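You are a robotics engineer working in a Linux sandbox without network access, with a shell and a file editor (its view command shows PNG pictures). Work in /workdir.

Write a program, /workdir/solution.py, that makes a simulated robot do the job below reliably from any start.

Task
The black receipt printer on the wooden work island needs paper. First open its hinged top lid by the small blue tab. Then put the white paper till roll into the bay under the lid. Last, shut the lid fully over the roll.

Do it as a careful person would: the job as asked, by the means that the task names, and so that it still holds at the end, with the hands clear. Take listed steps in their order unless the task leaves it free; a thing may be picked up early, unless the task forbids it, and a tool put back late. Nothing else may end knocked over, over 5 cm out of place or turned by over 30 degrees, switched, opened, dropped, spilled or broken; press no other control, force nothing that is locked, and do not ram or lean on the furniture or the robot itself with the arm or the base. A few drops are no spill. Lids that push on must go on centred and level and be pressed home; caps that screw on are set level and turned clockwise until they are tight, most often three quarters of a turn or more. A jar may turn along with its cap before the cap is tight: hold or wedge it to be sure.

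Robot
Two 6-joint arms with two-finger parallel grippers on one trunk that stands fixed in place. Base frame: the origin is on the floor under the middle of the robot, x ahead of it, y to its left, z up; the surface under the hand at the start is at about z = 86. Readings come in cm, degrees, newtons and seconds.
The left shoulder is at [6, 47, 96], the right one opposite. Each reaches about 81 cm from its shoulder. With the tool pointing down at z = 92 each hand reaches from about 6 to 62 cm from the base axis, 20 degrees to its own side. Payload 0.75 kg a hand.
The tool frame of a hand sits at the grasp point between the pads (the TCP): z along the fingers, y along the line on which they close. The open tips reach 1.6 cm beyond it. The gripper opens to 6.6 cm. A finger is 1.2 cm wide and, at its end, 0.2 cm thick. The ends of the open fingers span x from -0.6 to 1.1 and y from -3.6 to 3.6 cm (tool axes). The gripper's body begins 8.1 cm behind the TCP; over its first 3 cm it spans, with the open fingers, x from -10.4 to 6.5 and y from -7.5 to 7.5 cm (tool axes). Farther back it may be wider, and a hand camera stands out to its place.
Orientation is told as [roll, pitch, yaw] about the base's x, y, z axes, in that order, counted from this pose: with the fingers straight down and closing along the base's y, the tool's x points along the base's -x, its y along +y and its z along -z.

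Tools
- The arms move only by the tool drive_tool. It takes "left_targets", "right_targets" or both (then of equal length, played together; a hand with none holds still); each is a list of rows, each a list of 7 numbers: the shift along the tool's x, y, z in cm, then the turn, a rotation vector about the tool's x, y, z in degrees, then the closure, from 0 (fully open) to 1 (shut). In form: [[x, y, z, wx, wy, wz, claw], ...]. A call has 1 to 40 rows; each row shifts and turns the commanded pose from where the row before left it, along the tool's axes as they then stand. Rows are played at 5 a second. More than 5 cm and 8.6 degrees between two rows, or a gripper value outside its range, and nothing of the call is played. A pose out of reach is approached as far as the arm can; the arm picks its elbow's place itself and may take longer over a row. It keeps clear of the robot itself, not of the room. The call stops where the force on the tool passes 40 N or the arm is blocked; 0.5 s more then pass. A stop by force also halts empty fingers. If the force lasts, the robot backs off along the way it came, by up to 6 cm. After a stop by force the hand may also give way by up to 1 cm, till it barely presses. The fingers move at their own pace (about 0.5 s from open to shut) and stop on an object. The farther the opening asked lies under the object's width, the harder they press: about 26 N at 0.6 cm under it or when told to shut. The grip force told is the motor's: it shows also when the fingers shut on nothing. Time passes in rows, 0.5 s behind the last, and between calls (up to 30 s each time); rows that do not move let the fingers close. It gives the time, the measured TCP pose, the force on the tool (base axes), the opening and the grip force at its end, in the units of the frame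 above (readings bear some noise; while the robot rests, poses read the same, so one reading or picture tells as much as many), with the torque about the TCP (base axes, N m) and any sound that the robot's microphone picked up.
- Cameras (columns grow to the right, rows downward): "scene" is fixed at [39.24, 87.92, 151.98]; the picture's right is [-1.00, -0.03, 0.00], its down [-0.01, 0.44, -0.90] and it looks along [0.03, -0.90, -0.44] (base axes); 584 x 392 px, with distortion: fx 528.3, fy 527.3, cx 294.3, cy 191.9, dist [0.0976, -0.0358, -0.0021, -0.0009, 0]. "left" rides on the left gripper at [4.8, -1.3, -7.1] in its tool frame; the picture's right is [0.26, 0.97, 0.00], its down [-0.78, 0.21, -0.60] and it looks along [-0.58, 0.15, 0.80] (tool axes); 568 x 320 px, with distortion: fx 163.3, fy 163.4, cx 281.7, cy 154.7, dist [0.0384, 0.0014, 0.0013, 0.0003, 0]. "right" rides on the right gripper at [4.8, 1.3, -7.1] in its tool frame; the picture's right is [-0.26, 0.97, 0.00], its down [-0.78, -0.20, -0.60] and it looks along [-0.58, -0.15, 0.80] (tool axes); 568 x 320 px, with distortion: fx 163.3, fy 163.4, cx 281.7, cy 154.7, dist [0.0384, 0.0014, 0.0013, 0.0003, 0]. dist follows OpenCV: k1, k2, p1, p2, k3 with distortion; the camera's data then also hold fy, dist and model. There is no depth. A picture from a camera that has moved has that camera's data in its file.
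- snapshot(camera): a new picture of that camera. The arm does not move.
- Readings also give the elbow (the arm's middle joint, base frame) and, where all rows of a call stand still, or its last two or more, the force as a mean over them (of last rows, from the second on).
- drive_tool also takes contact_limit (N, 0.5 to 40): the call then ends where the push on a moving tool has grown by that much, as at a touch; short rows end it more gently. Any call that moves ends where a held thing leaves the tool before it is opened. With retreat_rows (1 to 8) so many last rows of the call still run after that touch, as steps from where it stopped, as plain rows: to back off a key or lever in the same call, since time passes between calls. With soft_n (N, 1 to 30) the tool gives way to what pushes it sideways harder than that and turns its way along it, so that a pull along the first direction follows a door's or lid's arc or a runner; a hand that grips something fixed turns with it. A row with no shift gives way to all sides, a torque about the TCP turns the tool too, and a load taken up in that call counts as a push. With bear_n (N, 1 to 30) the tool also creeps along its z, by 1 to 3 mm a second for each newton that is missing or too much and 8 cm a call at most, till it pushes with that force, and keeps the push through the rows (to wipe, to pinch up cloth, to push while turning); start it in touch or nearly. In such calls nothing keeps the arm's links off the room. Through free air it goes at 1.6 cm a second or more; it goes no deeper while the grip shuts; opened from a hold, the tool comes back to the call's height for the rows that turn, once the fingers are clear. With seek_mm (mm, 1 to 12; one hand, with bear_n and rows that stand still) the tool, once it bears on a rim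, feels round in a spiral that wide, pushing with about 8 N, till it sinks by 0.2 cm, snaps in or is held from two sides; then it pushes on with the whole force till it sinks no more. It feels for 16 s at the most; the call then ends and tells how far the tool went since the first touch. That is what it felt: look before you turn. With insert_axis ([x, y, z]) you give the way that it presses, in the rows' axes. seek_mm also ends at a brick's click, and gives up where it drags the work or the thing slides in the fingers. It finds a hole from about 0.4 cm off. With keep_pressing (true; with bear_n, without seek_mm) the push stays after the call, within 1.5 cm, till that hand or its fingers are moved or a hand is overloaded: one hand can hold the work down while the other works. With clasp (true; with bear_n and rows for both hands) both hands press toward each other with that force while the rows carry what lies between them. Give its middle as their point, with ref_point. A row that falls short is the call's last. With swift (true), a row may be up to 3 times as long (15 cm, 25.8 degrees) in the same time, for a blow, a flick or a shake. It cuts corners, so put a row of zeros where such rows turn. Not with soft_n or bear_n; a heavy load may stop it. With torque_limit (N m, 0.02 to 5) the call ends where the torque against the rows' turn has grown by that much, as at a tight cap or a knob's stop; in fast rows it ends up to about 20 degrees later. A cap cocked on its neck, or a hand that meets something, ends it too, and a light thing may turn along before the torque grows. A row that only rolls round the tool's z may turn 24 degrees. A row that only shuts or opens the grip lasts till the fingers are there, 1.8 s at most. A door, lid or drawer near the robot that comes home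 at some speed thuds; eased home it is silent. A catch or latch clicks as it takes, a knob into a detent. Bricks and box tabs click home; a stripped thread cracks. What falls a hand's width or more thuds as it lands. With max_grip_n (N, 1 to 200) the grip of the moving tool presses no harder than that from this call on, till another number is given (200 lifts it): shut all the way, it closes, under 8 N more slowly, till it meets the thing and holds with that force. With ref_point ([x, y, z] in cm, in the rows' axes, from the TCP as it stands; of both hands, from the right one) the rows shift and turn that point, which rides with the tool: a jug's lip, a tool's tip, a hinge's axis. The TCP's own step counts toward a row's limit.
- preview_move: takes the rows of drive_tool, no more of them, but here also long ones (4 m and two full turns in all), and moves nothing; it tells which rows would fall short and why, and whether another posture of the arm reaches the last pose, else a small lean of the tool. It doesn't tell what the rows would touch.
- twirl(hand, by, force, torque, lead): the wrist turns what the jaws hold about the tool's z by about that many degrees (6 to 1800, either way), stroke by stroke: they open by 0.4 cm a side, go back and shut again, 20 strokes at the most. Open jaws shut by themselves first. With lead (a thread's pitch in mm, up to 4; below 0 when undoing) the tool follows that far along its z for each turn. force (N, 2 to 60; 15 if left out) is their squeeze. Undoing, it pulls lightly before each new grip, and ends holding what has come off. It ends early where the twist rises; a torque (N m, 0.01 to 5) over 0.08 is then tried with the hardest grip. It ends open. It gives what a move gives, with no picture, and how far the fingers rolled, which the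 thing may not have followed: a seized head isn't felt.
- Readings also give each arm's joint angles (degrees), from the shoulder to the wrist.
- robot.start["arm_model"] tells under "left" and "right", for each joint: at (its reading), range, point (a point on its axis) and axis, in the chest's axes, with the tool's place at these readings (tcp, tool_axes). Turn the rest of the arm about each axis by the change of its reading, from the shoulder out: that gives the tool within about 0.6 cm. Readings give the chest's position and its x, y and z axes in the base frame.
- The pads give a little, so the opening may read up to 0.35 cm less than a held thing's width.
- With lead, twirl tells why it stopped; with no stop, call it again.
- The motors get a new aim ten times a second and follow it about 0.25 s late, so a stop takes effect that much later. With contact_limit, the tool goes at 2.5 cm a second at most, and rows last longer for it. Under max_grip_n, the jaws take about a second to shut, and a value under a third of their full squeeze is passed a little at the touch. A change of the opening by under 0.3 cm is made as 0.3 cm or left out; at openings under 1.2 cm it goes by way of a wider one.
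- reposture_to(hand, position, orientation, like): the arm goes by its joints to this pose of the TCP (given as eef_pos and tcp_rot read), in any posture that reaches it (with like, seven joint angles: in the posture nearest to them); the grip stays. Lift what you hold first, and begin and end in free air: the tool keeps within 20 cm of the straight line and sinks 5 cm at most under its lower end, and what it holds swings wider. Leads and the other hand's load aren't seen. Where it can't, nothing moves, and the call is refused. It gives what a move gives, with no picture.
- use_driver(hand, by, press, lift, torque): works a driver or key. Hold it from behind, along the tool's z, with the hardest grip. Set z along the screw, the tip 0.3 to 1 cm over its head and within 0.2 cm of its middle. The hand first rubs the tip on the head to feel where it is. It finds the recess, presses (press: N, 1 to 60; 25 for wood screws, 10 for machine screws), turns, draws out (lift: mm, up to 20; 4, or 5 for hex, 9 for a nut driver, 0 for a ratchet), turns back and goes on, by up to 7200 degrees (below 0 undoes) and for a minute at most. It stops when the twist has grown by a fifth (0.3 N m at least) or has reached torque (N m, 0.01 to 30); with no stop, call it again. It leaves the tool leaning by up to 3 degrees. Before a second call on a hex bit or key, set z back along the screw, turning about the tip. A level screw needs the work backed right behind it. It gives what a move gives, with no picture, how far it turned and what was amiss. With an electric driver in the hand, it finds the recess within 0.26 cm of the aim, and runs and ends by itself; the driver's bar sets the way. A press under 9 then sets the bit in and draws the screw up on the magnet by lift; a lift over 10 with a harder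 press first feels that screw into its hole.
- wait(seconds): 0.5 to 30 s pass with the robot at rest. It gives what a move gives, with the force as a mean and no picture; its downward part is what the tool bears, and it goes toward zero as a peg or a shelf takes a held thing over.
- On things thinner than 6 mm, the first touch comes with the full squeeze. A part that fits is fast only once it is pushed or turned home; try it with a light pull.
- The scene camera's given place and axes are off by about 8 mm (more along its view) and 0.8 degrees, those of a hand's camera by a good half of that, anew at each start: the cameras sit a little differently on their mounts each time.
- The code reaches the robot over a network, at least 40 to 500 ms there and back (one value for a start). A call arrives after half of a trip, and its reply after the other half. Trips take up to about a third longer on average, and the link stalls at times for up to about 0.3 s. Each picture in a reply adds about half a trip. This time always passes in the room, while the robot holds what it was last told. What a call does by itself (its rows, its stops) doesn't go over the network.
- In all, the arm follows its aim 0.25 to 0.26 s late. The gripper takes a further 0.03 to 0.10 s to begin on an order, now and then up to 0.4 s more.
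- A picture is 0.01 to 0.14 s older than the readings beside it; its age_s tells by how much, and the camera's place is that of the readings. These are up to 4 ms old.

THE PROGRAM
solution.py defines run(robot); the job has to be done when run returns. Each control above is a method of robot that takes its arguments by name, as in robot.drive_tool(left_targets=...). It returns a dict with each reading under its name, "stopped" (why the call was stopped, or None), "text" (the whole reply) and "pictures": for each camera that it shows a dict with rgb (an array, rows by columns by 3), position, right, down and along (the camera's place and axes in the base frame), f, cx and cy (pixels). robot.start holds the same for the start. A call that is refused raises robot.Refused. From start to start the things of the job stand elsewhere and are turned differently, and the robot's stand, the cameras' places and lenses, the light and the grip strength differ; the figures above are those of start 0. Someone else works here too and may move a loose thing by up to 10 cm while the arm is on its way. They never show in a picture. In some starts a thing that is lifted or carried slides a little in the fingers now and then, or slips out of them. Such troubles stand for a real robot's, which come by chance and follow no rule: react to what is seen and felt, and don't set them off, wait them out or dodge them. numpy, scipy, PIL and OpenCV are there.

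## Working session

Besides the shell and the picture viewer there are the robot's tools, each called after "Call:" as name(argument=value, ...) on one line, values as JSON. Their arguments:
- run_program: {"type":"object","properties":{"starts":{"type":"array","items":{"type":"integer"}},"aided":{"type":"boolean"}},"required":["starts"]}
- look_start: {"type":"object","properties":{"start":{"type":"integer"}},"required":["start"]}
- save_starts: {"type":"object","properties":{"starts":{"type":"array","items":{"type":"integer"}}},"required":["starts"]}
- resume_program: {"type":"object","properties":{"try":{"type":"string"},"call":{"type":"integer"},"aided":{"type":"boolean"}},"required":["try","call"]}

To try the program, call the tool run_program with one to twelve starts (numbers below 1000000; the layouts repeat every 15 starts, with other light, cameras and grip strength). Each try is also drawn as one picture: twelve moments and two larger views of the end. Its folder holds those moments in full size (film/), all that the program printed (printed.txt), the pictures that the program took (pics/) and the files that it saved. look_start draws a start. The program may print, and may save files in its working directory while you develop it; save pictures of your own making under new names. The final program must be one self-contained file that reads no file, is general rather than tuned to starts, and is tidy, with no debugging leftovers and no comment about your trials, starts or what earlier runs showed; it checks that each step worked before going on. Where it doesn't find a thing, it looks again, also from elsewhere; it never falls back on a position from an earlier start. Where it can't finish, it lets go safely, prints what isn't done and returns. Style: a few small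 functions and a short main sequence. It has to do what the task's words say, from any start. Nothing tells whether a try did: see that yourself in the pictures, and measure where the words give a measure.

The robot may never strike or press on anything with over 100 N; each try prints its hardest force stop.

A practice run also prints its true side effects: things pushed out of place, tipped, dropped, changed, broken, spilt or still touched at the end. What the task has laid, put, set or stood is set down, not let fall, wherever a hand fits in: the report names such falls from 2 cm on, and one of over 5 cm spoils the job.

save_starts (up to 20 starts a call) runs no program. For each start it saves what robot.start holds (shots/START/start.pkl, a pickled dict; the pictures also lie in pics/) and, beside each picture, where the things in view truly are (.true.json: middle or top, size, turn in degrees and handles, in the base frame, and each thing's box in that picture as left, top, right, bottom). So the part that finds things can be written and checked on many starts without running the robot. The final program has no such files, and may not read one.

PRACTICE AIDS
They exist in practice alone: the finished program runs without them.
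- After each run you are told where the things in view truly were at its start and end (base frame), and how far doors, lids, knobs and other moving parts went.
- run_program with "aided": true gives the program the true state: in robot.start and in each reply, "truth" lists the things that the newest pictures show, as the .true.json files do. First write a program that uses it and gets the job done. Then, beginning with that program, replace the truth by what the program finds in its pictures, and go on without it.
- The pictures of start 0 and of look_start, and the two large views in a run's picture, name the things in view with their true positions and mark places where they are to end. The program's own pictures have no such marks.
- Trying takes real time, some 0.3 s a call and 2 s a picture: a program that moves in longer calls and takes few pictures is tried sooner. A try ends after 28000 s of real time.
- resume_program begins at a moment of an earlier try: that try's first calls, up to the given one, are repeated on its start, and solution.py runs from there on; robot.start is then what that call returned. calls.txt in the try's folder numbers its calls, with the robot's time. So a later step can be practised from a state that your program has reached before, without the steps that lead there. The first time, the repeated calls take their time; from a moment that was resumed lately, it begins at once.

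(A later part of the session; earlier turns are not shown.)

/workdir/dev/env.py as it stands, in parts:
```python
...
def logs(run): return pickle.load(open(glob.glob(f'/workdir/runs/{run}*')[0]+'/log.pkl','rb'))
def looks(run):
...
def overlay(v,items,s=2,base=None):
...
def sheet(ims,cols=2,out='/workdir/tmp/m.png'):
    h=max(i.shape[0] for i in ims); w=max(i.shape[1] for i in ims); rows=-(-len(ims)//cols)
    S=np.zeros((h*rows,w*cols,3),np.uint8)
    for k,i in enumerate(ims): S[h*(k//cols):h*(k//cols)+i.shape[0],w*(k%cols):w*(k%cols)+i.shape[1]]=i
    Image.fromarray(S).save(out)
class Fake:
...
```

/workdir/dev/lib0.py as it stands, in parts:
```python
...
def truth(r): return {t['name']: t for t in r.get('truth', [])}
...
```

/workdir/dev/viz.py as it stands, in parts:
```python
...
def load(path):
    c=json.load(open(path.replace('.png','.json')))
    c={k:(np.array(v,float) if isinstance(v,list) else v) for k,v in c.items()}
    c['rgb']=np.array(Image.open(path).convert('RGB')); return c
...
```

```bash
cd /workdir && cat src/c_arm.py && cat src/d_job.py && cat dev/debug.py && cat dev/env.py && ls dev runs
```

```text
# ---------------------------------------------------------------- moving

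def forearm_axes(joints):
    return turn(joints[0] * Z) @ turn((joints[1] + joints[2]) * Y)


def split_move(start, end, claw):
    """Rows of drive_tool from one tool pose to another."""
    shift, spin = end.place - start.place, turn_vector(start.axes.T @ end.axes)
    count = int(max(np.linalg.norm(shift) / 4.8, np.linalg.norm(spin) / 8.4)) + 1
    return [[*(shift / count @ start.axes @ turn(spin * i / count)), *(spin / count), claw] for i in range(count)]


class Arm:
    """One arm, led by goals: the TCP's place, then the tool's swing, tilt and roll.

    With these three at zero the tool points down; tilt leans it away from the shoulder and swing
    turns it out of the arm's plane. Two errors are made up for: the joints trail their command
    by their friction, and the true hand is turned and shifted against its readings.
    """

    def __init__(self, robot, side):
        self.robot, self.side, self.reply = robot, side, robot.start
        self.shoulder = np.array([6.0, 47.0 if side == "left" else -47.0, 96.0])
        self.claw = 0.0
        self.skew, self.shift, self.lens_shift = np.zeros((3, 3))
        self.finger_score = GOOD_FIT
        self.extra_lag = np.zeros((2, 3))
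        self.restart()
        self.home = self.goal

    def restart(self):
        """Take the measured pose as the commanded one."""
        self.command = self.reading()
        self.held = self.joints(self.command)
        self.heading, self.droop = np.zeros((2, 3))
        angles = getattr(self, "goal", np.zeros(6))[3:]
        self.goal = np.r_[self.command.place + self.shift, angles]

    def read(self, name):
        return self.reply[f"{self.side}_{name}"]

    def reading(self):
        axes = Rotation.from_euler("xyz", self.read("tcp_rot"), degrees=True).as_matrix() @ DOWN
        return Thing(np.array(self.read("eef_pos"), float), axes)

    def tool(self):
        """Where the hand truly is."""
        read = self.reading()
        return Thing(read.place + self.shift, self.skewing(read) @ read.axes)

    def joints(self, tool):
        """The waist, shoulder and elbow angles that go with a tool pose."""
        wrist = tool.at(-HAND * Z) - self.shoulder
        cosine = (wrist @ wrist - UPPER_ARM ** 2 - FOREARM ** 2) / (2 * UPPER_ARM * FOREARM)
        elbow = np.arccos(np.clip(cosine, -1, 1))
        inner = np.arctan2(FOREARM * np.sin(elbow), UPPER_ARM + FOREARM * np.cos(elbow))
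        return np.r_[bearing(wrist), np.degrees([np.arctan2(np.hypot(*wrist[:2]), wrist[2]) - inner, elbow])]

    def wrist(self, joints):
        upper = turn(joints[0] * Z) @ turn(joints[1] * Y)
        return self.shoulder + UPPER_ARM * upper[:, 2] + FOREARM * forearm_axes(joints)[:, 2]

    def wrist_axes(self, tool):
        _, across, along = forearm_axes(self.joints(tool)).T
        pitch = np.cross(along, tool.axes[:, 2])
        return np.c_[along, unit(pitch * np.sign(pitch @ across) + 0.1 * across), tool.axes[:, 2]]

    def skewing(self, tool):
        return turn(self.wrist_axes(tool) @ self.skew)

    def facing(self, place):
        return bearing(place - self.shift - self.shoulder)

    def axes_for(self, goal):
        swing, tilt, roll = goal[3:]
        return turn((self.facing(goal[:3]) + swing) * Z) @ turn(-tilt * Y) @ DOWN @ turn(roll * Z)

    def reading_for(self, goal):
        """What the arm must read at a goal. The skew is left in where the wrist is nearly straight."""
        axes = self.axes_for(goal)
        tool = Thing(goal[:3] - self.shift, axes)
        along, _, tip = self.wrist_axes(tool).T
        share = np.clip(3 * np.linalg.norm(np.cross(along, tip)) - 0.7, 0, 1)
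        for _ in range(3):
            tool.axes = turn(-share * self.wrist_axes(tool) @ self.skew) @ axes
        return tool

    def stretch(self, goal):
        return np.linalg.norm(self.reading_for(goal).at(-HAND * Z) - self.shoulder)

    def pose(self, place, tilt, swing=0.0, roll=0.0, point=np.zeros(3)):
        """The goal that puts a point of the tool at a place, with more tilt if the reach needs it."""
        for tilt in np.arange(tilt, max(tilt, 85) + 0.1, 0.5):
            goal = np.r_[place, swing, tilt, roll]
            for _ in range(2):
                tool = self.reading_for(goal)
                goal[:3] = place - self.skewing(tool) @ tool.axes @ point
            if self.stretch(goal) <= REACH:
                break
        return goal

    def lag(self, joints, heading):
        """How far each joint trails its command when it last moved that way."""
        lever = np.hypot(*(self.wrist(joints) - self.shoulder)[:2])
        usual = np.where(heading > 0, [0.12, 1.4 - 0.028 * lever, 0.45], [-0.12, -0.047 * lever, -0.5])
        return abs(heading) * (usual + np.where(heading > 0, *self.extra_lag))

    def commands_for(self, goal):
        """The tool poses to command for the next goal on a path; joints take up their slack first."""
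        tool = self.reading_for(goal)
        joints = self.joints(replace(tool, place=tool.place - self.droop))
        change = joints - self.held
        moving = (change * self.heading > 0) | (abs(change) > [0.07, 0.12, 0.2])
        heading = np.where(moving, np.sign(change), self.heading)
        stops = [self.held] if np.any(heading != self.heading) else []
        self.held, self.heading = np.where(moving, joints, self.held), heading
        for stop in stops + [self.held]:
            led = stop + self.lag(stop, heading)
            axes = forearm_axes(led) @ forearm_axes(joints).T @ tool.axes
            yield Thing(self.wrist(led) + HAND * axes[:, 2], axes)

    def drive(self, rows, **options):
        for first in range(0, len(rows), 40):
            chunk = np.array(rows[first:first + 40], float).tolist()
            self.reply = self.robot.drive_tool(**{f"{self.side}_targets": chunk}, **options)
            if self.reply["stopped"]:
                self.restart()
                return False
        return True

    def move(self, *goals, speed=2.5):
        """Go through the goals in straight lines, at that many cm a row. False if something stopped it."""
        rows = []
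        for goal in goals:
            gap = goal - self.goal
            count = int(max(np.linalg.norm(gap[:3]) / speed, np.linalg.norm(gap[3:]) / min(7, 6 * speed))) + 1
            for share in np.linspace(0, 1, count + 1)[1:]:
                for command in self.commands_for(self.goal + share * gap):
                    rows += split_move(self.command, command, self.claw)
                    self.command = command
            self.goal = goal
        return self.drive(rows)

    def settle(self, tolerance=0.18):
        """In free air, close in on the goal by the readings."""
        for _ in range(4):
            read, wanted = self.reading(), self.reading_for(self.goal)
            self.held = self.joints(read)
            lag = self.joints(self.command) - self.held
            surprise = np.clip(lag - self.lag(self.held, self.heading), -0.6, 0.6)
            self.extra_lag += 0.8 * surprise * [self.heading > 0, self.heading < 0]
            self.droop = HAND * (read.axes - wanted.axes)[:, 2]
            if np.linalg.norm(read.place - wanted.place) < tolerance or not self.move(self.goal):
                break

    def grip(self, claw, **options):
        self.claw = claw
        return self.drive([[0, 0, 0, 0, 0, 0, claw]] * 3, **options)

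    def look(self):
        """A view from the hand's camera at its true place, with the fingers left out."""
        view, read = View(self.robot.snapshot(camera=self.side)["pictures"][self.side]), self.reading()
        view.place, view.axes = read.local(view.place), view.axes @ read.axes
        if self.read("opening") > 6.5:
            guess = Thing(-self.lens_shift, np.eye(3))
            fingers = fit(view, finger_outline, guess, [0.5, 0.5, 0.5, 0, 0, 0, 0])
            if fingers.score > self.finger_score:
                self.lens_shift, self.finger_score = -fingers.place, fingers.score
        view.place += self.lens_shift
        finger = np.array([(-0.6, -0.5, 2.1), (1.3, -0.5, 2.1), (1.3, 0.6, 2.1), (2.7, 2.3, -3.8),
                           (-1.7, -0.1, -4.0), (-2.3, 0.0, -6.5), (3.2, 3.2, -5.0)])
        for side in (-1, 1):
            view.hide((finger + Y * self.read("opening") / 2) * [1, side, 1])
        tool = self.tool()
        view.place, view.axes = tool.at(view.place), view.axes @ tool.axes.T
        return view

    def calibrate(self, seen, known):
        """Learn the hand's skew and shift from a thing of known pose and the pose it was seen in."""
        tool, axes = self.tool(), self.wrist_axes(self.reading())
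        spin = turn_vector(known.axes @ seen.axes.T)
        self.skew = self.skew + np.linalg.solve(axes.T @ axes + 0.02 * np.eye(3), axes.T @ spin)
        change = known.at(seen.local(tool.place)) - tool.place
        self.shift, self.goal = self.shift + change, self.goal + np.r_[change, 0, 0, 0]


# ---------------------------------------------------------------- the job

class Job:
    def __init__(self, robot):
        self.robot = robot
        self.left, self.right = Arm(robot, "left"), Arm(robot, "right")
        self.printer = None

    @property
    def table(self):
        return self.printer.place[2] - HINGE_HEIGHT

    def scene(self):
        return View(self.robot.snapshot(camera="scene")["pictures"]["scene"])

    def find_printer(self):
        view = View(self.robot.start["pictures"]["scene"])
        spread = [3, 3, 1, 1, 1, 15, 0]
        found = best_of((fit(view, printer_outline, guess, spread) for guess in printer_guesses(view, 0.0)), 0.8)
        self.printer = found.levelled()

    def sight(self, arm, lids=None, skew=2.0):
        """Look at the printer from where the hand is, to learn the hand's true pose and the lid's angle."""
        view, pivot = arm.look(), arm.tool().place
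        guesses = (guess for lid in lids or [self.printer.lid]
                   for guess in aligned_guesses(view, replace(self.printer, lid=lid), pivot))
        spread = [2, 2, 2, skew, skew, skew, 5]
        seen = best_of((fit(view, printer_outline, guess, spread, pivot) for guess in guesses), 0.85)
        if seen:
            arm.calibrate(seen, self.printer)
            self.printer.lid = seen.lid
        return seen is not None

    def survey(self, arm):
        side = np.sign(arm.shoulder[1])
        for x, y, z, tilt in ((-22, 4, 10, 20), (-28, 8, 12, 25), (-27, 14, 14, 20)):
            arm.move(arm.pose(self.printer.at([x, side * y, z]), tilt))
            if self.sight(arm, skew=6.0):
                return
        raise Failed(f"the {arm.side} hand's camera does not find the printer")

    def park(self, arm):
        arm.move(arm.pose(self.printer.at([-28, 32 * np.sign(arm.shoulder[1]), 14]), 15))

    def open_lid(self):
        left, right, printer = self.left, self.right, self.printer
        pad = FINGERTIP + HALF_GAP * Y

        def fork(local, tilt=80.0, swing=-20.0):
            return left.pose(printer.at(local), tilt, swing, -90, pad)

        def tray(height):
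            return right.pose(printer.at([-25, -3, -7.1 + height]), 32, 0, 90, FINGERTIP)

        def arc(angle):
            tilt, swing = np.interp(angle, (0, 22, 70), (80, 94, 85)), np.interp(angle, (22, 70), (-20, 0))
            return fork(turn(angle * Y) @ [-15.9, -0.4, -0.1], tilt, swing)

        self.survey(right)
        self.park(right)
        self.survey(left)
        left.move(left.pose(printer.at([-22, 12, 6]), 85, 0, -90, pad), fork([-20, 7, 1]))
        self.sight(left)
        right.claw = 1.0
        right.move(tray(12), tray(3))
        right.move(tray(-2.2), speed=0.8)
        left.move(fork([-18.8, 5, -1.5]), speed=1.5)
        left.settle(0.3)
        left.move(fork([-15.9, -0.4, -1.5]), speed=0.8)
        left.settle(0.35)
        left.look()
        for a in (0, 4, 7, 10, 13, 16, 19, 22):
            if not left.move(arc(a), speed=0.5):
                raise Failed("stop")
        left.move(*map(arc, range(30, 90, 6)), arc(90), speed=1.0)
        left.move(left.pose(printer.at([-10, 7, 16]), 85, 0, -90, pad))
        right.move(tray(14))
        right.claw = 0.0
        self.park(right)
        left.move(left.pose(printer.at([-16, 4, 8]), 28))
        self.sight(left, [91])
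        self.scene()
        self.park(left)

    def see_roll(self, view, expected=None):
        guesses = ([expected] if expected else []) + list(roll_guesses(view, self.table))
        return best_of((fit(view, roll_outline, guess, [2, 2, 0.7, 0, 0, 0, 0]) for guess in guesses), 0.85)

    def grasp(self, arm, roll, tilt, depth, past):
        def goal(back, up=0.0):
            ahead = turn(arm.facing(roll.place) * Z) @ X
            place = roll.place + (past - back) * ahead + (ROLL_LENGTH / 2 - depth + up) * Z
            return arm.pose(place, tilt, point=FINGERTIP)

        arm.claw = 0.0
        arm.move(goal(4, 11))
        roll = self.see_roll(arm.look(), roll)
        arm.move(goal(4, 5))
        roll = self.see_roll(arm.look(), roll)
        arm.move(goal(4), speed=1.2)
        arm.settle()
        roll = self.see_roll(arm.look(), roll) or roll
        arm.move(goal(3))
        arm.settle()
        arm.move(goal(0), speed=0.5)
        arm.settle(0.3)
        arm.look()
        arm.grip(1.0)
        return roll

    def lower(self, arm, goal):
        arm.move(goal + [0, 0, 1.0, 0, 0, 0], speed=0.8)
        arm.move(goal - [0, 0, 0.3, 0, 0, 0], speed=0.3)
        arm.grip(0.0)

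    def load_roll(self):
        left, right, printer = self.left, self.right, self.printer
        roll = self.see_roll(self.scene())
        up = np.r_[Z, 0, 0, 0]
        if True:
            roll = self.grasp(right, roll, 20, 3.0, 0.6)
            hold = right.tool().local(roll.place)
            spot = np.r_[printer.at([-24, -11.5, 0])[:2], roll.place[2]]
            right.move(right.goal + 1.2 * up, speed=0.6)
            right.look()
            right.move(right.pose(spot + 1.2 * Z, 20, point=hold), speed=1.2)
            self.lower(right, right.pose(spot, 20, point=hold))
            right.move(right.goal + 9 * up, speed=1.0)
            roll = self.see_roll(right.look(), Thing(spot, np.eye(3)))
            self.park(right)
        seat = printer.at([-7.2, -1.3, BAY_FLOOR[2] + ROLL_LENGTH / 2])
        swing = bearing(printer.axes[:, 0]) - 52 - left.facing(seat)
        tilt = left.pose(seat + 1.15 * Z, 26, swing, point=FINGERTIP - 0.3 * X)[4]
        left.move(left.pose(seat + 13 * Z, tilt, swing, point=FINGERTIP))
        self.sight(left)
        left.move(left.pose(printer.at([-21.5, -1.3, 5]), tilt, point=FINGERTIP))
        self.sight(left)
        roll = self.grasp(left, roll, tilt, 1.7, 0.3)
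        hold = left.tool().local(roll.place)
        left.move(left.goal + 3.5 * up, speed=0.8)
        left.move(left.pose(printer.at([-21.5, -1.3, 3.6]), tilt, swing, point=hold), speed=1.2)
        left.look()
        left.move(left.pose(seat + 8.6 * Z, tilt, swing, point=hold), speed=1.2)
        left.settle()
        left.look()
        left.move(left.pose(seat + 4.0 * Z, tilt, swing, point=hold), speed=0.8)
        left.settle()
        left.look()
        self.lower(left, left.pose(seat, tilt, swing, point=hold))
        left.look()
        left.move(*(left.pose(seat + h * Z, tilt, swing, point=hold) for h in (4, 9, 14)), speed=1.0)
        self.sight(left)

    def shut_lid(self):
        left, printer = self.left, self.printer
        pad = FINGERTIP + HALF_GAP * Y

        def hook(angle, y, lift):
            place = printer.on_lid([-10.5, y, lift], angle)
            return left.pose(place, 85, bearing(printer.axes[:, 0]) - 55 - left.facing(place), 0, pad)

        def push(angle, lift):
            share = angle / 50
            place = printer.on_lid([-13.8 + 1.3 * share, 1.5 + 1.5 * share, lift], angle)
            return left.pose(place, 35 + 20 * share, -15 * share, 0, FINGERTIP)

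        lid = printer.lid
        left.move(left.pose(printer.at([-11, 11, 12]), 50), hook(lid, 12.5, -2.3))
        left.settle(0.3)
        left.look()
        left.move(hook(lid, 4.6, 3.2), speed=1.0)
        left.move(*(hook(angle, 4.6, 2.1) for angle in np.linspace(lid - 5, 48, 6)), speed=1.0)
        left.move(hook(48, 4.6, 3.0), hook(48, 12, 0.0), speed=1.5)
        self.scene()
        left.claw = 1.0
        left.move(left.pose(printer.on_lid([-12.5, 12, 6], 50), 60, -15, 0, FINGERTIP), push(50, 5))
        left.move(*(push(angle, 1.2) for angle in range(50, -1, -10)), speed=1.0)
        for lift in np.arange(0.5, -5, -0.7):
            if not left.move(push(0, lift), speed=0.35) or "click" in left.reply["text"]:
                break
        left.move(push(0, 6))
        left.claw = 0.0
        self.survey(left)
        self.park(left)


def run(robot):
    job = Job(robot)
    job.find_printer()
    job.open_lid()


# ================= development logging =================
import pickle
np.set_printoptions(precision=2, suppress=True, linewidth=200)
LOG = []
_drive, _look, _fit, _cal, _run = Arm.drive, Arm.look, fit, Arm.calibrate, run
def _truth(r):
    T = {t['name']: t for t in r.get('truth', [])}
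    return ' '.join(f"{k.split()[-1]}:{t.get('now', '')}{t.get('centre')}{t.get('tilt', '')}" for k, t in T.items() if k in ('till roll', 'receipt printer lid'))
def drive(self, rows, **o):
    goal = self.goal.copy(); cmd = self.command
    ok = _drive(self, rows, **o)
    r = self.reply
    extra = [l for l in r['text'].split('\n') if not l.startswith(('t:', 'left', 'right', 'chest'))]
    print(f"{self.side[0]} t{r['t']:.1f} n{len(rows)} goal{goal.round(1)} err{self.tool().place - goal[:3]} F{np.round(self.read('wrist_force'))} o{self.read('opening')} q{np.round(self.read('joint angles'))[3:6]}", extra or '', r['stopped'] or '')
    if not ok: print('   STOPPED cmd', cmd.place, 'read', self.reading().place)
    LOG.append(dict(kind='drive', side=self.side, goal=goal, cmd=(cmd.place, cmd.axes), r={k: v for k, v in r.items() if k != 'pictures'}))
    return ok
class _Tap:
    def __init__(s, robot): s.robot = robot
    def __getattr__(s, n): return getattr(s.robot, n)
    def snapshot(s, **k):
        s.shot = s.robot.snapshot(**k); return s.shot
def look(self):
    v = _look(self)
    t = self.tool()
    print(f"  look {self.side} #{len([l for l in LOG if l['kind'] == 'look'])} lens{self.lens_shift} {self.finger_score:.2f}", _truth(self.robot.shot))
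    LOG.append(dict(kind='look', side=self.side, place=v.place, axes=v.axes, hidden=np.packbits(v.hidden), tool=(t.place, t.axes), r=self.robot.shot))
    return v
def fit(view, outline, guess, *a, **k):
    t = _fit(view, outline, guess, *a, **k)
    if outline is not finger_outline:
        if t.score > .4: print(f"    fit {outline.__name__[:4]} {t.score:.2f} at{t.place} d{t.place - guess.place} r{turn_vector(t.axes @ guess.axes.T).round(1)} lid {t.lid:.1f}")
        LOG.append(dict(kind='fit', what=outline.__name__, guess=vars(guess).copy(), thing=vars(t).copy()))
    return t
def calibrate(self, seen, known):
    s = self.shift
    _cal(self, seen, known)
    print(f"    cal {self.side} skew{self.skew.round(1)} shift{self.shift} change{self.shift - s}")
_scene = Job.scene
def scene(self):
    r = self.robot.snapshot(camera="scene")
    print('  scene', _truth(r))
    v = View(r["pictures"]["scene"])
    LOG.append(dict(kind='look', side='scene', place=v.place, axes=v.axes, hidden=np.packbits(v.hidden), r=r))
    return v
Arm.drive, Arm.look, Arm.calibrate, Job.scene = drive, look, calibrate, scene
def run(robot):
    try:
        _run(_Tap(robot))
    finally:
        pickle.dump(LOG, open('log.pkl', 'wb'))
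import sys,time,json,pickle,glob; sys.path.insert(0,'/workdir/dev')
from PIL import Image
exec(''.join(open(f'/workdir/src/{f}.py').read() for f in ('a_base','b_view','c_arm')))
np.set_printoptions(precision=2, suppress=True, linewidth=200)
def logs(run): return pickle.load(open(glob.glob(f'/workdir/runs/{run}*')[0]+'/log.pkl','rb'))
def looks(run):
    out=[]
    for l in logs(run):
        if l['kind']=='look':
            pic=l['r']['pictures'][l['side']]
            v=View(pic); v.place,v.axes=l['place'],l['axes']; v.hidden=np.unpackbits(l['hidden'])[:v.hidden.size].reshape(v.hidden.shape)
            v.raw=pic['rgb']; v.side=l['side']; v.fits=[]; v.tool=l.get('tool') and Thing(*l['tool']); v.truth={t['name']:t for t in l['r'].get('truth',[])}; out.append(v)
        elif l['kind']=='fit' and out: out[-1].fits.append((l['what'],Thing(**l['guess']),Thing(**l['thing'])))
    return out
def overlay(v,items,s=2,base=None):
    im=cv2.resize((255*(v.raw/255)**.65).astype(np.uint8) if base is None else base,None,fx=s,fy=s,interpolation=cv2.INTER_CUBIC)
    for outline,t in items:
        rows=turned_outline(outline(t.local(v.place),t.lid),t.axes); rows[:,:3]+=t.place
        if not len(rows): continue
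        px=v.pixels(rows[:,:3]); px=px[v.shows(px)]
        miss,st,_=match(v,outline,t,t.place,3)
        if len(miss)!=len(px): miss=st=np.zeros(len(px))
        for u,m,g in zip(px,miss,st):
            cv2.circle(im,tuple(np.int32(((u+.5)*s-.5)*16)),22,(0,255,0) if abs(m)<1.5 and g>15 else (255,0,0) if g>15 else (255,0,255),-1,cv2.LINE_AA,4)
    return im
def sheet(ims,cols=2,out='/workdir/tmp/m.png'):
    h=max(i.shape[0] for i in ims); w=max(i.shape[1] for i in ims); rows=-(-len(ims)//cols)
    S=np.zeros((h*rows,w*cols,3),np.uint8)
    for k,i in enumerate(ims): S[h*(k//cols):h*(k//cols)+i.shape[0],w*(k%cols):w*(k%cols)+i.shape[1]]=i
    Image.fromarray(S).save(out)
class Fake:
    def __init__(s): s.start=pickle.load(open('/workdir/shots/1/start.pkl','rb'))
dev:
clear.py
debug.py
e1.py
e2.py
e3.py
e4.py
e5.py
e6.py
emodel.py
env.py
fing.py
hh.py
ins.py
lay.py
lib0.py
mont.py
plot.py
pr.py
pr_fit.py
servo.py
t1.py
t2.py
t3.py
t_col.py
t_scene.py
viz.py

runs:
002_start13
003_start13
004_start13
005_start13
006_start13
007_start13
008_start1
008_start10
008_start15
008_start5
009_start0
009_start10
009_start13
010_start13
011_start13
011_start2
012_start1
013_start0
013_start1
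013_start10
013_start5
```

```bash
cd /workdir && cat > tmp/q.py <<'E'
import sys; sys.path.insert(0,'dev')
from env import *
L=logs('013_start5')
for l in L:
    if l['kind']=='drive' and l['side']=='left':
        r=l['r']; print(round(r['t'],1), l['goal'].round(1), np.array(r['left_eef_pos']), np.array(r['left_joint angles']), r['stopped'])
        print('    ', [x for x in r['text'].split('\n') if not x.startswith(('t:','left','right','chest'))])
E
python3 tmp/q.py | cut -c1-330; cat runs/013_start5/calls.txt | cut -c1-200 | tail -22
```

```text
15.9 [ 48.5   9.6 105.5   0.   20.    0. ] [ 48.47   9.68 105.48] [41.5 30.   0.  49.9 -0.5 80.2  0.1] None
     []
23.6 [ 50.2  13.7 100.  -20.   80.  -90. ] [49.88 14.53 99.73] [ 26.6  17.8   0.  116.7 -41.  -45.9 125.5] None
     []
34.0 [ 51.4  11.7  97.5 -20.   80.  -90. ] [52.3  13.96 97.74] [ 26.9  23.    0.  112.3 -37.6 -44.6 122.4] None
     []
36.7 [ 54.3   6.3  97.5 -20.   80.  -90. ] [55.46  8.74 98.25] [ 29.9  30.6   0.   97.5 -42.2 -39.5 129. ] None
     []
37.9 [ 54.3   6.3  97.5 -20.   80.  -90. ] [55.28  8.37 98.17] [ 30.4  30.7   0.   97.4 -41.8 -39.3 128.9] None
     []
40.2 [ 54.3   6.3  98.9 -20.   80.  -90. ] [55.29  8.54 99.14] [ 30.   29.5   0.   97.1 -44.1 -38.5 131.3] None
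     []
42.0 [ 54.3   6.4  99.9 -20.   82.5 -90. ] [55.26  8.65 99.49] [ 30.   29.3   0.   97.6 -42.1 -39.6 129.8] None
     []
43.3 [ 54.3   6.5 100.7 -20.   84.5 -90. ] [55.21  8.86 99.55] [ 30.   29.3   0.   98.4 -40.1 -40.7 128.1] None
     []
44.6 [ 54.3   6.6 101.5 -20.   86.4 -90. ] [ 55.21   8.96 100.99] [ 29.9  28.7   0.   98.5 -38.6 -42.8 127.5] None
     []
46.0 [ 54.4   6.7 102.3 -20.   88.3 -90. ] [ 55.37   9.1  101.8 ] [ 29.8  28.4   0.   98.4 -36.9 -44.  126.2] None
     []
47.7 [ 54.6   6.8 103.  -20.   90.2 -90. ] [ 55.65   9.15 103.09] [ 29.8  28.4   0.   97.8 -35.1 -45.7 124.9] None
     []
49.1 [ 54.8   6.9 103.8 -20.   92.1 -90. ] [ 55.74   9.2  104.  ] [ 29.7  28.3   0.   97.3 -34.4 -47.1 124.6] None
     []
50.6 [ 55.    7.  104.5 -20.   94.  -90. ] [ 56.07   9.29 104.57] [ 29.7  28.7   0.   96.8 -32.4 -48.4 123.4] None
     []
55.4 [ 69.2   5.7 114.8   0.   85.  -90. ] [ 64.6   7.9 114. ] [ 33.5  31.3   0.   64.1 -43.7  -1.  133.5] None
     []
58.2 [ 59.3  13.1 114.9   0.   85.  -90. ] [ 55.03  15.66 114.25] [ 32.1   7.2   0.  100.1  -7.5 -12.2  96.8] None
     []
67.3 [ 54.5   9.7 103.5   0.   28.    0. ] [ 54.06  15.55 111.6 ] [ 33.1   6.6   0.   99.4 -26.8  -0.8 100.1] None
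     []
71.2 [ 42.4  37.6 109.5   0.   15.    0. ] [ 51.18  16.53 110.15] [ 34.4   2.1   0.  105.7 -46.1   1.6 120.1] None
     []
8 29.7 s drive_tool
9 32.0 s drive_tool
10 34.0 s drive_tool
11 36.7 s drive_tool
12 37.9 s drive_tool
13 38.3 s snapshot
14 40.2 s drive_tool
15 42.0 s drive_tool
16 43.3 s drive_tool
17 44.6 s drive_tool
18 46.0 s drive_tool
19 47.7 s drive_tool
20 49.1 s drive_tool
21 50.6 s drive_tool
22 55.4 s drive_tool
23 58.2 s drive_tool
24 61.3 s drive_tool
25 65.3 s drive_tool
26 67.3 s drive_tool
27 67.8 s snapshot
28 68.6 s snapshot
29 71.2 s drive_tool
```

```bash
cd /workdir && cat > tmp/q.py <<'E'
import sys; sys.path.insert(0,'dev')
from env import *
L=logs('013_start5')
D=[l for l in L if l['kind']=='drive' and l['side']=='left']
for l in D[-5:]:
    r=l['r']; print(r['text']); print(l['cmd'][0]); print(list(r.keys())); print()
E
python3 tmp/q.py | cut -c1-400; grep -n "^l " runs/013_start5/printed.txt | tail -5
```

```text
t: 50.6
left_eef_pos: [56.07, 9.29, 104.57]
left_tcp_rot: [-97.4, 7.4, 35.7]
left_wrist_force: [-13.9, 8.0, 3.0]
left_wrist_torque: [0.33, 0.19, 0.07]
left_opening: 6.6
left_grasp_force: 0.0
left_joint angles: [29.7, 28.7, 0.0, 96.8, -32.4, -48.4, 123.4]
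left_elbow: [23.11, 37.29, 119.48]
right_eef_pos: [45.24, 2.56, 89.36]
right_tcp_rot: [36.9, -2.3, -38.2]
right_wrist_force: [-5.4, -4.4, 18.5]
right_wrist_torque: [-0.17, 0.17, -0.04]
right_opening: 0.0
right_grasp_force: 26.2
right_joint angles: [52.3, 38.0, 0.0, 72.7, -3.9, 32.4, 92.3]
right_elbow: [20.21, -28.69, 115.99]
left joints allow a turn about the tool's z of: [290.0, -50.0]
chest position: [-0.03, -0.0, 95.99]
chest axes: [[1.0, 0.0, 0.0004], [0.0, 1.0, 0.0001], [-0.0004, -0.0001, 1.0]]
[ 56.11   9.17 105.13]
['stopped', 'text', 't', 'left_eef_pos', 'left_tcp_rot', 'left_wrist_force', 'left_wrist_torque', 'left_opening', 'left_grasp_force', 'left_joint angles', 'left_elbow', 'right_eef_pos', 'right_tcp_rot', 'right_wrist_force', 'right_wrist_torque', 'right_opening', 'right_grasp_force', 'right_joint angles', 'right_elbow', "left joints allow a turn about the tool's z of", 'chest position', 'chest axes

t: 55.4
left_eef_pos: [64.6, 7.9, 114.0]
left_tcp_rot: [-85.3, -0.2, 55.8]
left_wrist_force: [-9.1, 15.3, 3.6]
left_wrist_torque: [-0.2, -0.09, -0.24]
left_opening: 6.6
left_grasp_force: 0.0
left_joint angles: [33.5, 31.3, 0.0, 64.1, -43.7, -1.0, 133.5]
left_elbow: [23.18, 35.6, 118.52]
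left hand out of reach, approached as far as the arm can: row 19 (row 19: the arm can't take that pose from this posture; short by 0.8 cm and 1.0 degrees)
right_eef_pos: [45.24, 2.57, 89.36]
right_tcp_rot: [36.9, -2.3, -38.2]
right_wrist_force: [-5.3, -4.0, 19.7]
right_wrist_torque: [-0.07, 0.11, -0.02]
right_opening: 0.0
right_grasp_force: 25.6
right_joint angles: [52.3, 38.0, 0.0, 72.7, -3.9, 32.4, 92.3]
right_elbow: [20.21, -28.69, 115.99]
left joints allow a turn about the tool's z of: [360.0, -90.0]
chest position: [-0.03, -0.0, 95.99]
chest axes: [[1.0, 0.0, 0.0005], [0.0, 1.0, 0.0002], [-0.0005, -0.0002, 1.0]]
[ 70.21   8.01 115.86]
['stopped', 'text', 't', 'left_eef_pos', 'left_tcp_rot', 'left_wrist_force', 'left_wrist_torque', 'left_opening', 'left_grasp_force', 'left_joint angles', 'left_elbow', 'left hand out of reach, approached as far as the arm can', 'right_eef_pos', 'right_tcp_rot', 'right_wrist_force', 'right_wrist_torque', 'right_opening', 'right_grasp_force', 'right_joint angles', 'right_elbow', "left joints allow 

t: 58.2
left_eef_pos: [55.03, 15.66, 114.25]
left_tcp_rot: [-84.7, -0.4, 56.4]
left_wrist_force: [14.7, -9.7, 1.7]
left_wrist_torque: [0.21, 0.27, 0.05]
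left_opening: 6.6
left_grasp_force: 0.0
left_joint angles: [32.1, 7.2, 0.0, 100.1, -7.5, -12.2, 96.8]
left_elbow: [14.19, 41.91, 125.0]
right_eef_pos: [45.24, 2.57, 89.36]
right_tcp_rot: [36.9, -2.3, -38.2]
right_wrist_force: [-4.6, -4.8, 19.1]
right_wrist_torque: [-0.07, 0.13, -0.06]
right_opening: 0.0
right_grasp_force: 25.4
right_joint angles: [52.3, 38.0, 0.0, 72.7, -3.9, 32.4, 92.3]
right_elbow: [20.21, -28.69, 115.99]
left joints allow a turn about the tool's z of: [270.0, -80.0]
chest position: [-0.03, -0.0, 95.99]
chest axes: [[1.0, 0.0, 0.0004], [0.0, 1.0, 0.0002], [-0.0004, -0.0002, 1.0]]
[ 59.65  15.77 117.4 ]
['stopped', 'text', 't', 'left_eef_pos', 'left_tcp_rot', 'left_wrist_force', 'left_wrist_torque', 'left_opening', 'left_grasp_force', 'left_joint angles', 'left_elbow', 'right_eef_pos', 'right_tcp_rot', 'right_wrist_force', 'right_wrist_torque', 'right_opening', 'right_grasp_force', 'right_joint angles', 'right_elbow', "left joints allow a turn about the tool's z of", 'chest position', 'chest axes

t: 67.3
left_eef_pos: [54.06, 15.55, 111.6]
left_tcp_rot: [-74.1, -15.9, 52.1]
left_wrist_force: [-9.1, 8.3, -2.3]
left_wrist_torque: [-0.2, -0.17, -0.11]
left_opening: 6.6
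left_grasp_force: 0.1
left_joint angles: [33.1, 6.6, 0.0, 99.4, -26.8, -0.8, 100.1]
left_elbow: [13.81, 41.91, 125.08]
left hand out of reach, approached as far as the arm can: row 5 (row 5: the arm can't take that pose from this posture; short by 0.5 cm and 1.0 degrees)
right_eef_pos: [42.24, -25.92, 108.93]
right_tcp_rot: [-3.0, -17.6, 29.5]
right_wrist_force: [13.6, 9.3, 3.8]
right_wrist_torque: [0.29, -0.28, 0.01]
right_opening: 6.6
right_grasp_force: 0.1
right_joint angles: [32.0, 0.1, 0.0, 86.2, -3.9, 76.4, 3.2]
right_elbow: [11.11, -43.8, 126.0]
left joints allow a turn about the tool's z of: [360.0, -100.0]
chest position: [0.01, 0.01, 95.99]
chest axes: [[1.0, 0.0, 0.0], [0.0, 1.0, 0.0], [0.0, 0.0, 1.0]]
[ 55.41  11.66 104.27]
['stopped', 'text', 't', 'left_eef_pos', 'left_tcp_rot', 'left_wrist_force', 'left_wrist_torque', 'left_opening', 'left_grasp_force', 'left_joint angles', 'left_elbow', 'left hand out of reach, approached as far as the arm can', 'right_eef_pos', 'right_tcp_rot', 'right_wrist_force', 'right_wrist_torque', 'right_opening', 'right_grasp_force', 'right_joint angles', 'right_elbow', "left joints allow 

t: 71.2
left_eef_pos: [51.18, 16.53, 110.15]
left_tcp_rot: [-70.4, -15.4, 51.4]
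left_wrist_force: [13.6, -9.6, -2.7]
left_wrist_torque: [-0.25, -0.12, -0.17]
left_opening: 6.6
left_grasp_force: 0.0
left_joint angles: [34.4, 2.1, 0.0, 105.7, -46.1, 1.6, 120.1]
left_elbow: [11.81, 42.99, 125.79]
left hand out of reach, approached as far as the arm can: row 3 (row 3: joint 6 at its end (1 is at the shoulder); short by 2.5 cm and 1.0 degrees)
right_eef_pos: [42.17, -25.97, 108.92]
right_tcp_rot: [-3.1, -17.5, 29.5]
right_wrist_force: [10.9, 6.9, 3.3]
right_wrist_torque: [0.23, -0.22, -0.03]
right_opening: 6.6
right_grasp_force: 0.2
right_joint angles: [32.0, 0.0, 0.0, 86.3, -3.9, 76.4, 3.2]
right_elbow: [11.0, -43.91, 126.0]
left joints allow a turn about the tool's z of: [360.0, -20.0]
chest position: [0.01, 0.01, 95.99]
chest axes: [[1.0, 0.0, 0.0], [0.0, 1.0, 0.0], [0.0, 0.0, 1.0]]
[ 41.72  39.15 110.02]
['stopped', 'text', 't', 'left_eef_pos', 'left_tcp_rot', 'left_wrist_force', 'left_wrist_torque', 'left_opening', 'left_grasp_force', 'left_joint angles', 'left_elbow', 'left hand out of reach, approached as far as the arm can', 'right_eef_pos', 'right_tcp_rot', 'right_wrist_force', 'right_wrist_torque', 'right_opening', 'right_grasp_force', 'right_joint angles', 'right_elbow', "left joints allow 

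34:l t50.6 n3 goal[ 55.    7.  104.5 -20.   94.  -90. ] err[ 0.12  0.07 -0.46] F[-14.   8.   3.] o6.6 q[ 97. -32. -48.]  
35:l t55.4 n26 goal[ 69.2   5.7 114.8   0.   85.  -90. ] err[-5.61 -0.06 -1.36] F[-9. 15.  4.] o6.6 q[ 64. -44.  -1.]  
36:l t58.2 n7 goal[ 59.3  13.1 114.9   0.   85.  -90. ] err[-5.28  0.31 -1.22] F[ 15. -10.   2.] o6.6 q[100.  -8. -12.]  
39:l t67.3 n21 goal[ 54.5   9.7 103.5   0.   28.    0. ] err[-1.37  3.64  7.62] F[-9.  8. -2.] o6.6 q[ 99. -27.  -1.]  
45:l t71.2 n14 goal[ 42.4  37.6 109.5   0.   15.    0. ] err[  8.98 -22.54   0.89] F[ 14. -10.  -3.] o6.6 q[106. -46.   2.]  
```

```bash
cd /workdir && cat > tmp/q.py <<'E'
import sys; sys.path.insert(0,'dev')
from env import *
s=Fake().start
for j in s['arm_model']['left']['joints'] if isinstance(s['arm_model']['left'],dict) and 'joints' in s['arm_model']['left'] else [s['arm_model']['left']]: print(j)
ims=[]
for run in ('013_start0','013_start1'):
    for v in looks(run):
        f=[x for x in v.fits if x[0]=='printer_outline']
        if not f: continue
        t=max((x[2] for x in f),key=lambda t:t.score)
        print(run,v.side,len(f),round(t.score,2),round(t.lid,1))
        ims.append(overlay(v,[(printer_outline,t)],s=1.5))
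sheet(ims,2)
E
python3 tmp/q.py | cut -c1-900
```

```text
{'at': [-0.11, -19.22, 0.0, 90.81, 0.02, 108.94, -0.24], 'range': [[-175.0, 175.0], [-104.0, 70.0], [0.0, 0.0], [2.0, 178.0], [-175.0, 175.0], [-105.0, 126.0], [-175.0, 175.0]], 'point': [[6.0, 47.0, -4.8], [6.0, 47.0, 0.0], [6.0, 47.0, 0.0], [1.74, 46.99, 30.29], [20.72, 47.03, 36.61], [30.21, 47.05, 39.77], [30.11, 47.04, 29.29]], 'axis': [[0.0, 0.0, -1.0], [-0.002, 1.0, 0.0], [0.0, 0.0, 0.0], [-0.002, 1.0, 0.0], [-0.9488, -0.0019, -0.3159], [-0.0019, 1.0, -0.0003], [0.0091, 0.0003, 1.0]], 'slides': [False, False, False, False, False, False, False], 'tcp': [30.03, 47.04, 19.79], 'tool_axes': [[-1.0, 0.0016, 0.0083], [0.0016, 1.0, -0.0003], [-0.0083, -0.0003, -1.0]]}
013_start0 right 2 0.78 0.1
013_start0 left 2 0.8 0.9
013_start0 left 3 0.82 0.6
013_start0 left 3 0.59 90.1
013_start1 right 2 0.7 0.8
013_start1 left 2 0.72 0.9
013_start1 left 3 0.85 -0.1
013_start1 left 4 0.73 92.5
```

View /workdir/tmp/m.png

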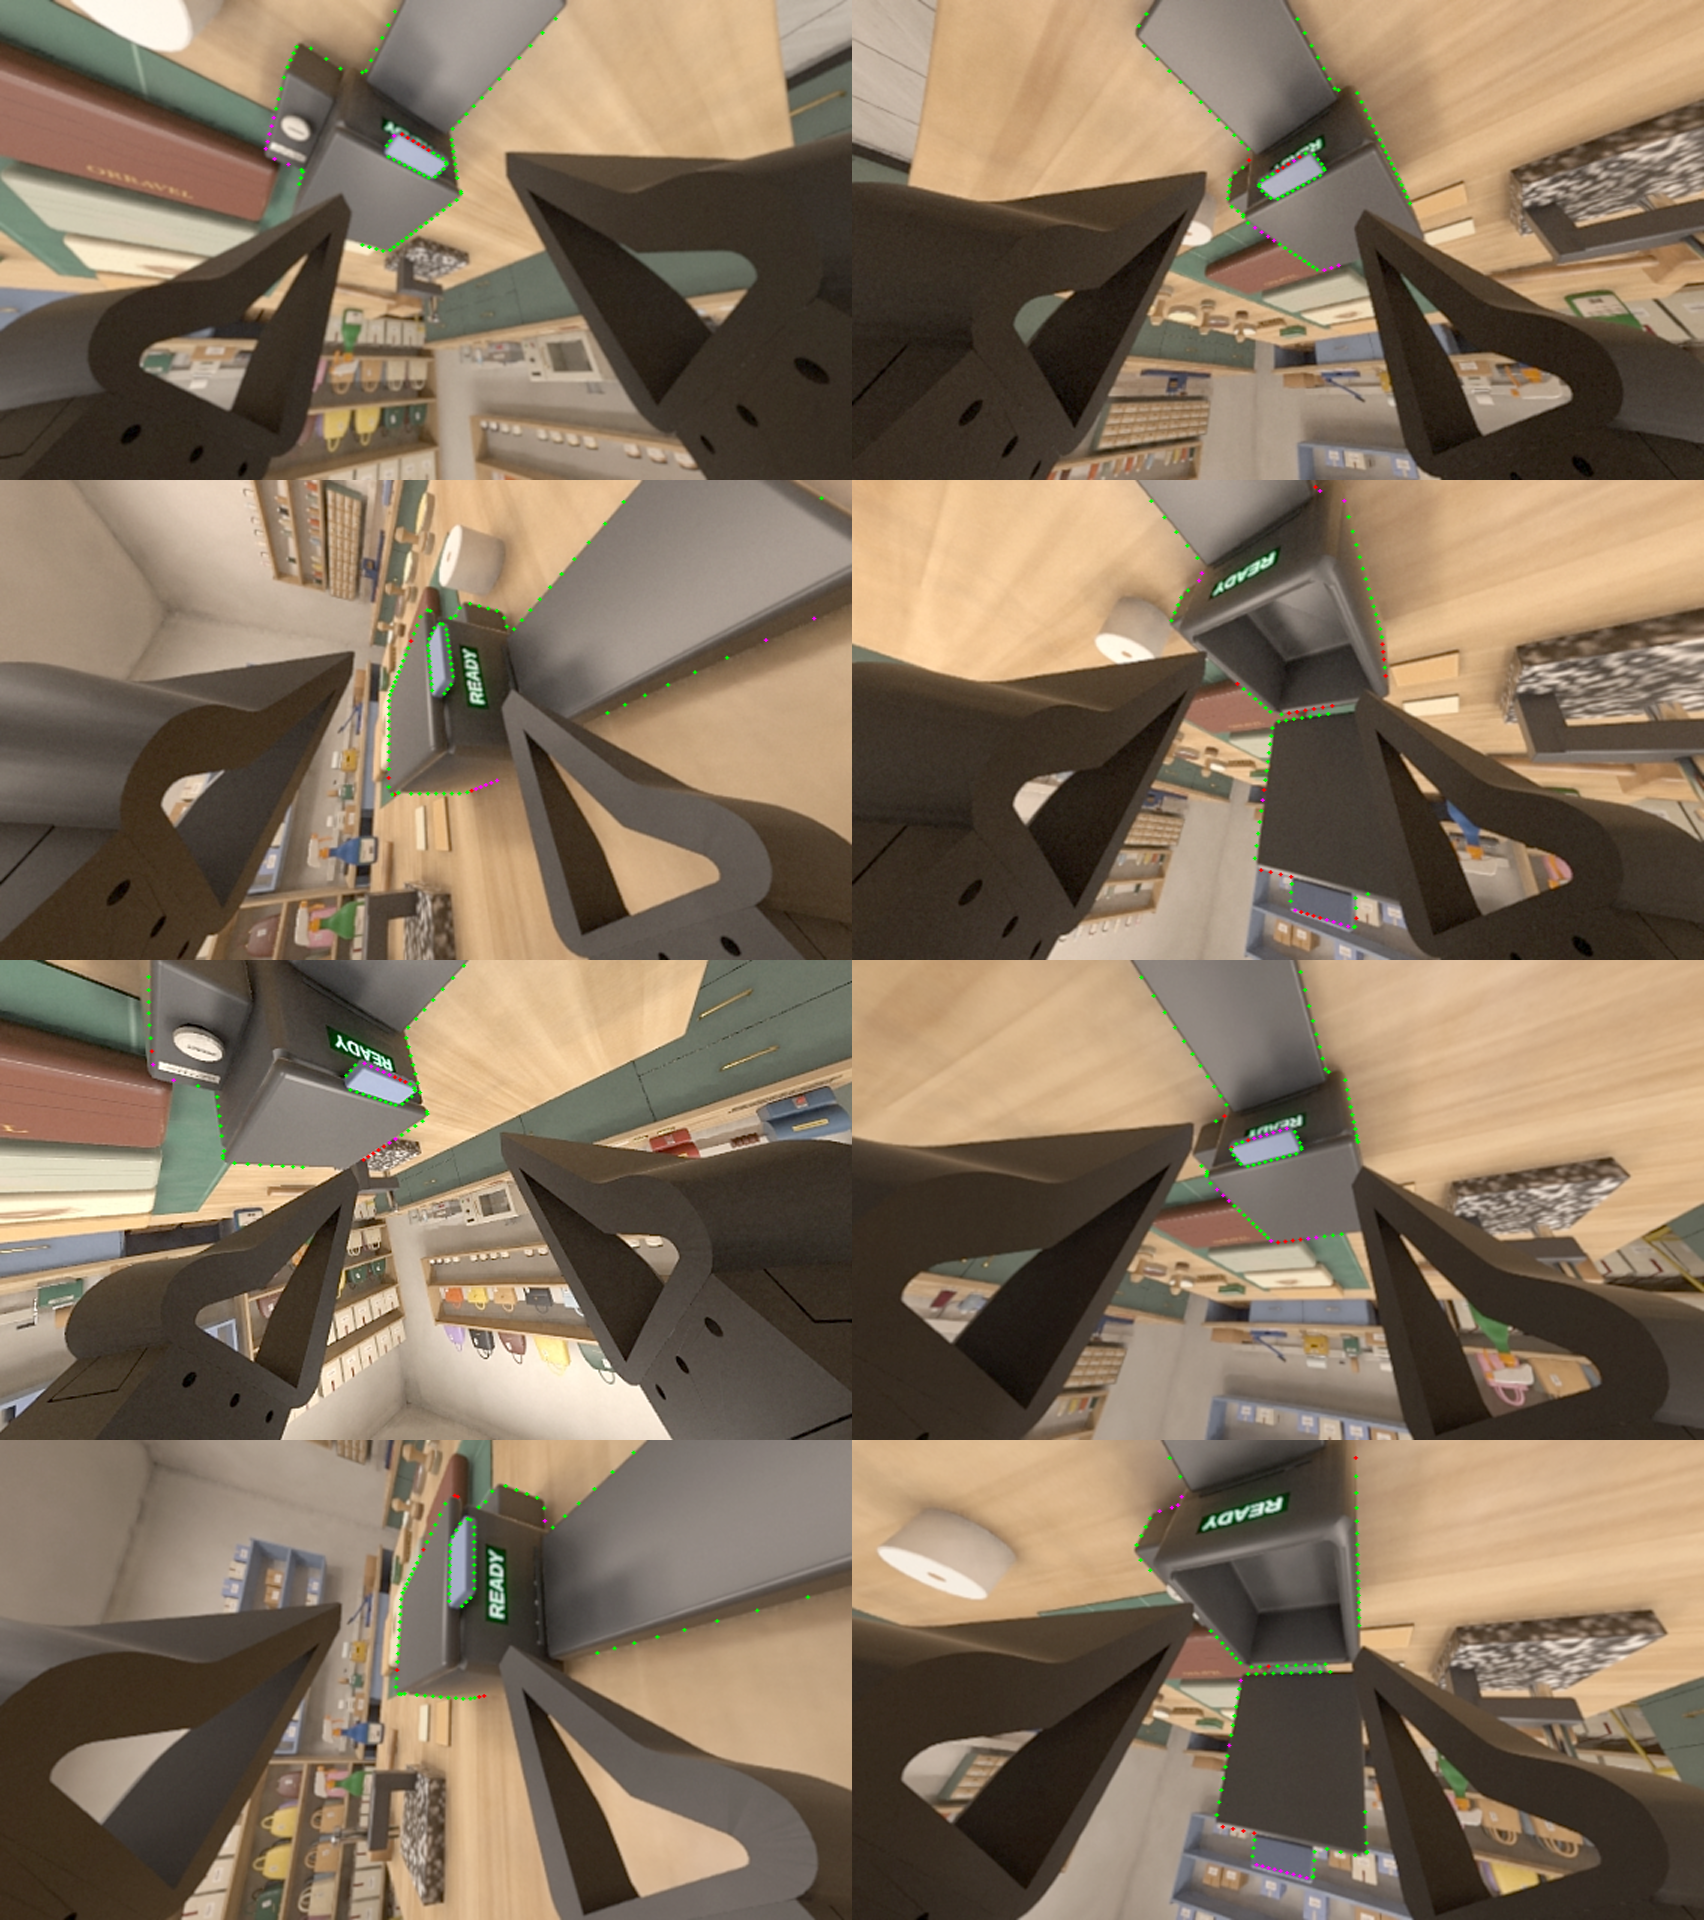

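```bash
cd /workdir && cat > tmp/q.py <<'E'
import sys; sys.path.insert(0,'dev')
from env import *
for p in sorted(glob.glob('shots/*/start.pkl'))[:20]:
    s=pickle.load(open(p,'rb')); print(p.split('/')[1], s['left_eef_pos'], s['right_eef_pos'], end=' | ')
V=looks('012_start1')
print()
ims=[]
for i,v in enumerate(V):
    print(i,v.side,[(f[0][:4],round(f[2].score,2)) for f in v.fits][:4], v.truth.get('till roll',{}).get('centre'))
    ims.append(cv2.resize((255*(v.raw/255)**.65).astype(np.uint8),None,fx=.75,fy=.75,interpolation=cv2.INTER_AREA))
sheet(ims[4:24],4)
E
python3 tmp/q.py | cut -c1-1200
```

```text
0 [30.03, 46.96, 115.84] [30.31, -18.45, 120.94] | 1 [30.04, 47.04, 115.79] [30.08, -47.0, 115.83] | 10 [30.05, 47.02, 115.77] [30.05, -47.01, 115.79] | 11 [30.03, 47.03, 115.81] [30.02, -47.03, 115.84] | 12 [30.04, 47.03, 115.8] [30.05, -47.0, 115.84] | 13 [30.02, 46.94, 115.82] [30.05, -47.07, 115.81] | 14 [30.04, 46.98, 115.82] [30.06, -47.03, 115.81] | 15 [30.02, 46.97, 115.83] [30.04, -46.99, 115.83] | 16 [30.03, 47.03, 115.77] [30.07, -47.01, 115.85] | 17 [30.03, 46.97, 115.79] [30.08, -47.05, 115.82] | 18 [30.02, 47.01, 115.83] [30.02, -47.05, 115.86] | 19 [30.05, 47.05, 115.82] [30.04, -46.98, 115.81] | 2 [30.05, 46.98, 115.8] [30.09, -47.04, 115.81] | 3 [30.01, 47.02, 115.81] [30.03, -47.05, 115.86] | 4 [30.06, 47.04, 115.8] [30.04, -47.0, 115.8] | 5 [30.03, 46.99, 115.83] [30.06, -47.02, 115.83] | 6 [30.03, 47.05, 115.79] [30.07, -47.06, 115.85] | 7 [30.04, 47.04, 115.82] [30.03, -46.99, 115.86] | 8 [30.01, 47.04, 115.83] [30.04, -47.03, 115.79] | 9 [30.02, 47.06, 115.8] [30.03, -47.06, 115.78] | 
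0 right [('prin', np.float64(0.5)), ('prin', np.float64(0.75))] [46.8, -20.0, 88.8]
1 left [('prin', np.float64(0.76)), ('prin', np.float64(0.78))] [46.8, -20.0, 88.8]
2 left [('prin', np.float64(0.83)), ('prin', np.float64(0.83)), ('prin', np.float64(0.21))] [46.8, -20.0, 88.8]
3 left [] [46.8, -20.0, 88.8]
4 left [('prin', np.float64(0.13)), ('prin', np.float64(0.17)), ('prin', np.float64(0.24)), ('prin', np.float64(0.21))] [46.8, -20.0, 88.8]
5 scene [] [46.8, -20.0, 88.8]
6 scene [('roll', np.float64(0.9))] [46.8, -20.0, 88.8]
7 right [('roll', np.float64(0.79)), ('roll', np.float64(0.79)), ('roll', np.float64(0.29)), ('roll', np.float64(0.0))] [46.8, -20.0, 88.8]
8 right [('roll', np.float64(0.76)), ('roll', np.float64(0.77)), ('roll', np.float64(0.21)), ('roll', np.float64(0.77))] [46.8, -20.0, 88.8]
9 right [('roll', np.float64(0.74)), ('roll', np.float64(0.74)), ('roll', np.float64(0.36)), ('roll', np.float64(0.0))] [46.8, -20.0, 88.8]
10 right [] [46.8, -20.0, 88.8]
11 right [] [46.9, -20.0, 92.5]
12 right [('roll', np.float64(0.86))] [41.9, -6.4, 88.8]
13 left [('prin', np.float64(0.03))] [41.9, -6.4, 88.8]
14 left [('prin', np.float64(0.09))] [41.9, -6.4, 88.8]
15 left [('roll', np.float64(0.68)), ('roll', np.float64(0.69)), ('roll', np.float64(0.39)), ('roll', np.float64(0.69))] [41.9, -6.4, 88.8]
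16 left [('roll', np.float64(0.82)), ('roll', np.float64(0.82)), ('roll', np.float64(0.82)), ('roll', np.float64(0.64))] [41.9, -6.4, 88.8]
17 left [('roll', np.float64(0.63)), ('roll', np.float64(0.61)), ('roll', np.float64(0.62)), ('roll', np.float64(0.61))] [41.9, -6.4, 88.8]
18 left [] [41.9, -6.4, 88.8]
19 left [] [43.7, 3.6, 98.1]
20 left [] [58.3, 3.9, 98.3]
21 left [] [57.9, 3.9, 95.0]
22 left [] [58.4, 2.6, 94.8]
23 left [('prin', np.float64(0.03))] [60.4, 3.3, 94.2]
24 left [] [60.9, 3.0, 94.2]
25 scene [] [66.2, -5.8, 92.6]
26 left [('prin', np.float64(0.27)), ('prin', np.float64(0.27))] [66.2, -5.8, 92.6]
27 left [('prin', np.float64(0.27)), ('prin', np.float64(0.29))] [66.2, -5.8, 92.6]
28 left [('prin', np.float64(0.28)), ('prin', np.float64(0.3))] [66.2, -5.8, 92.6]
```

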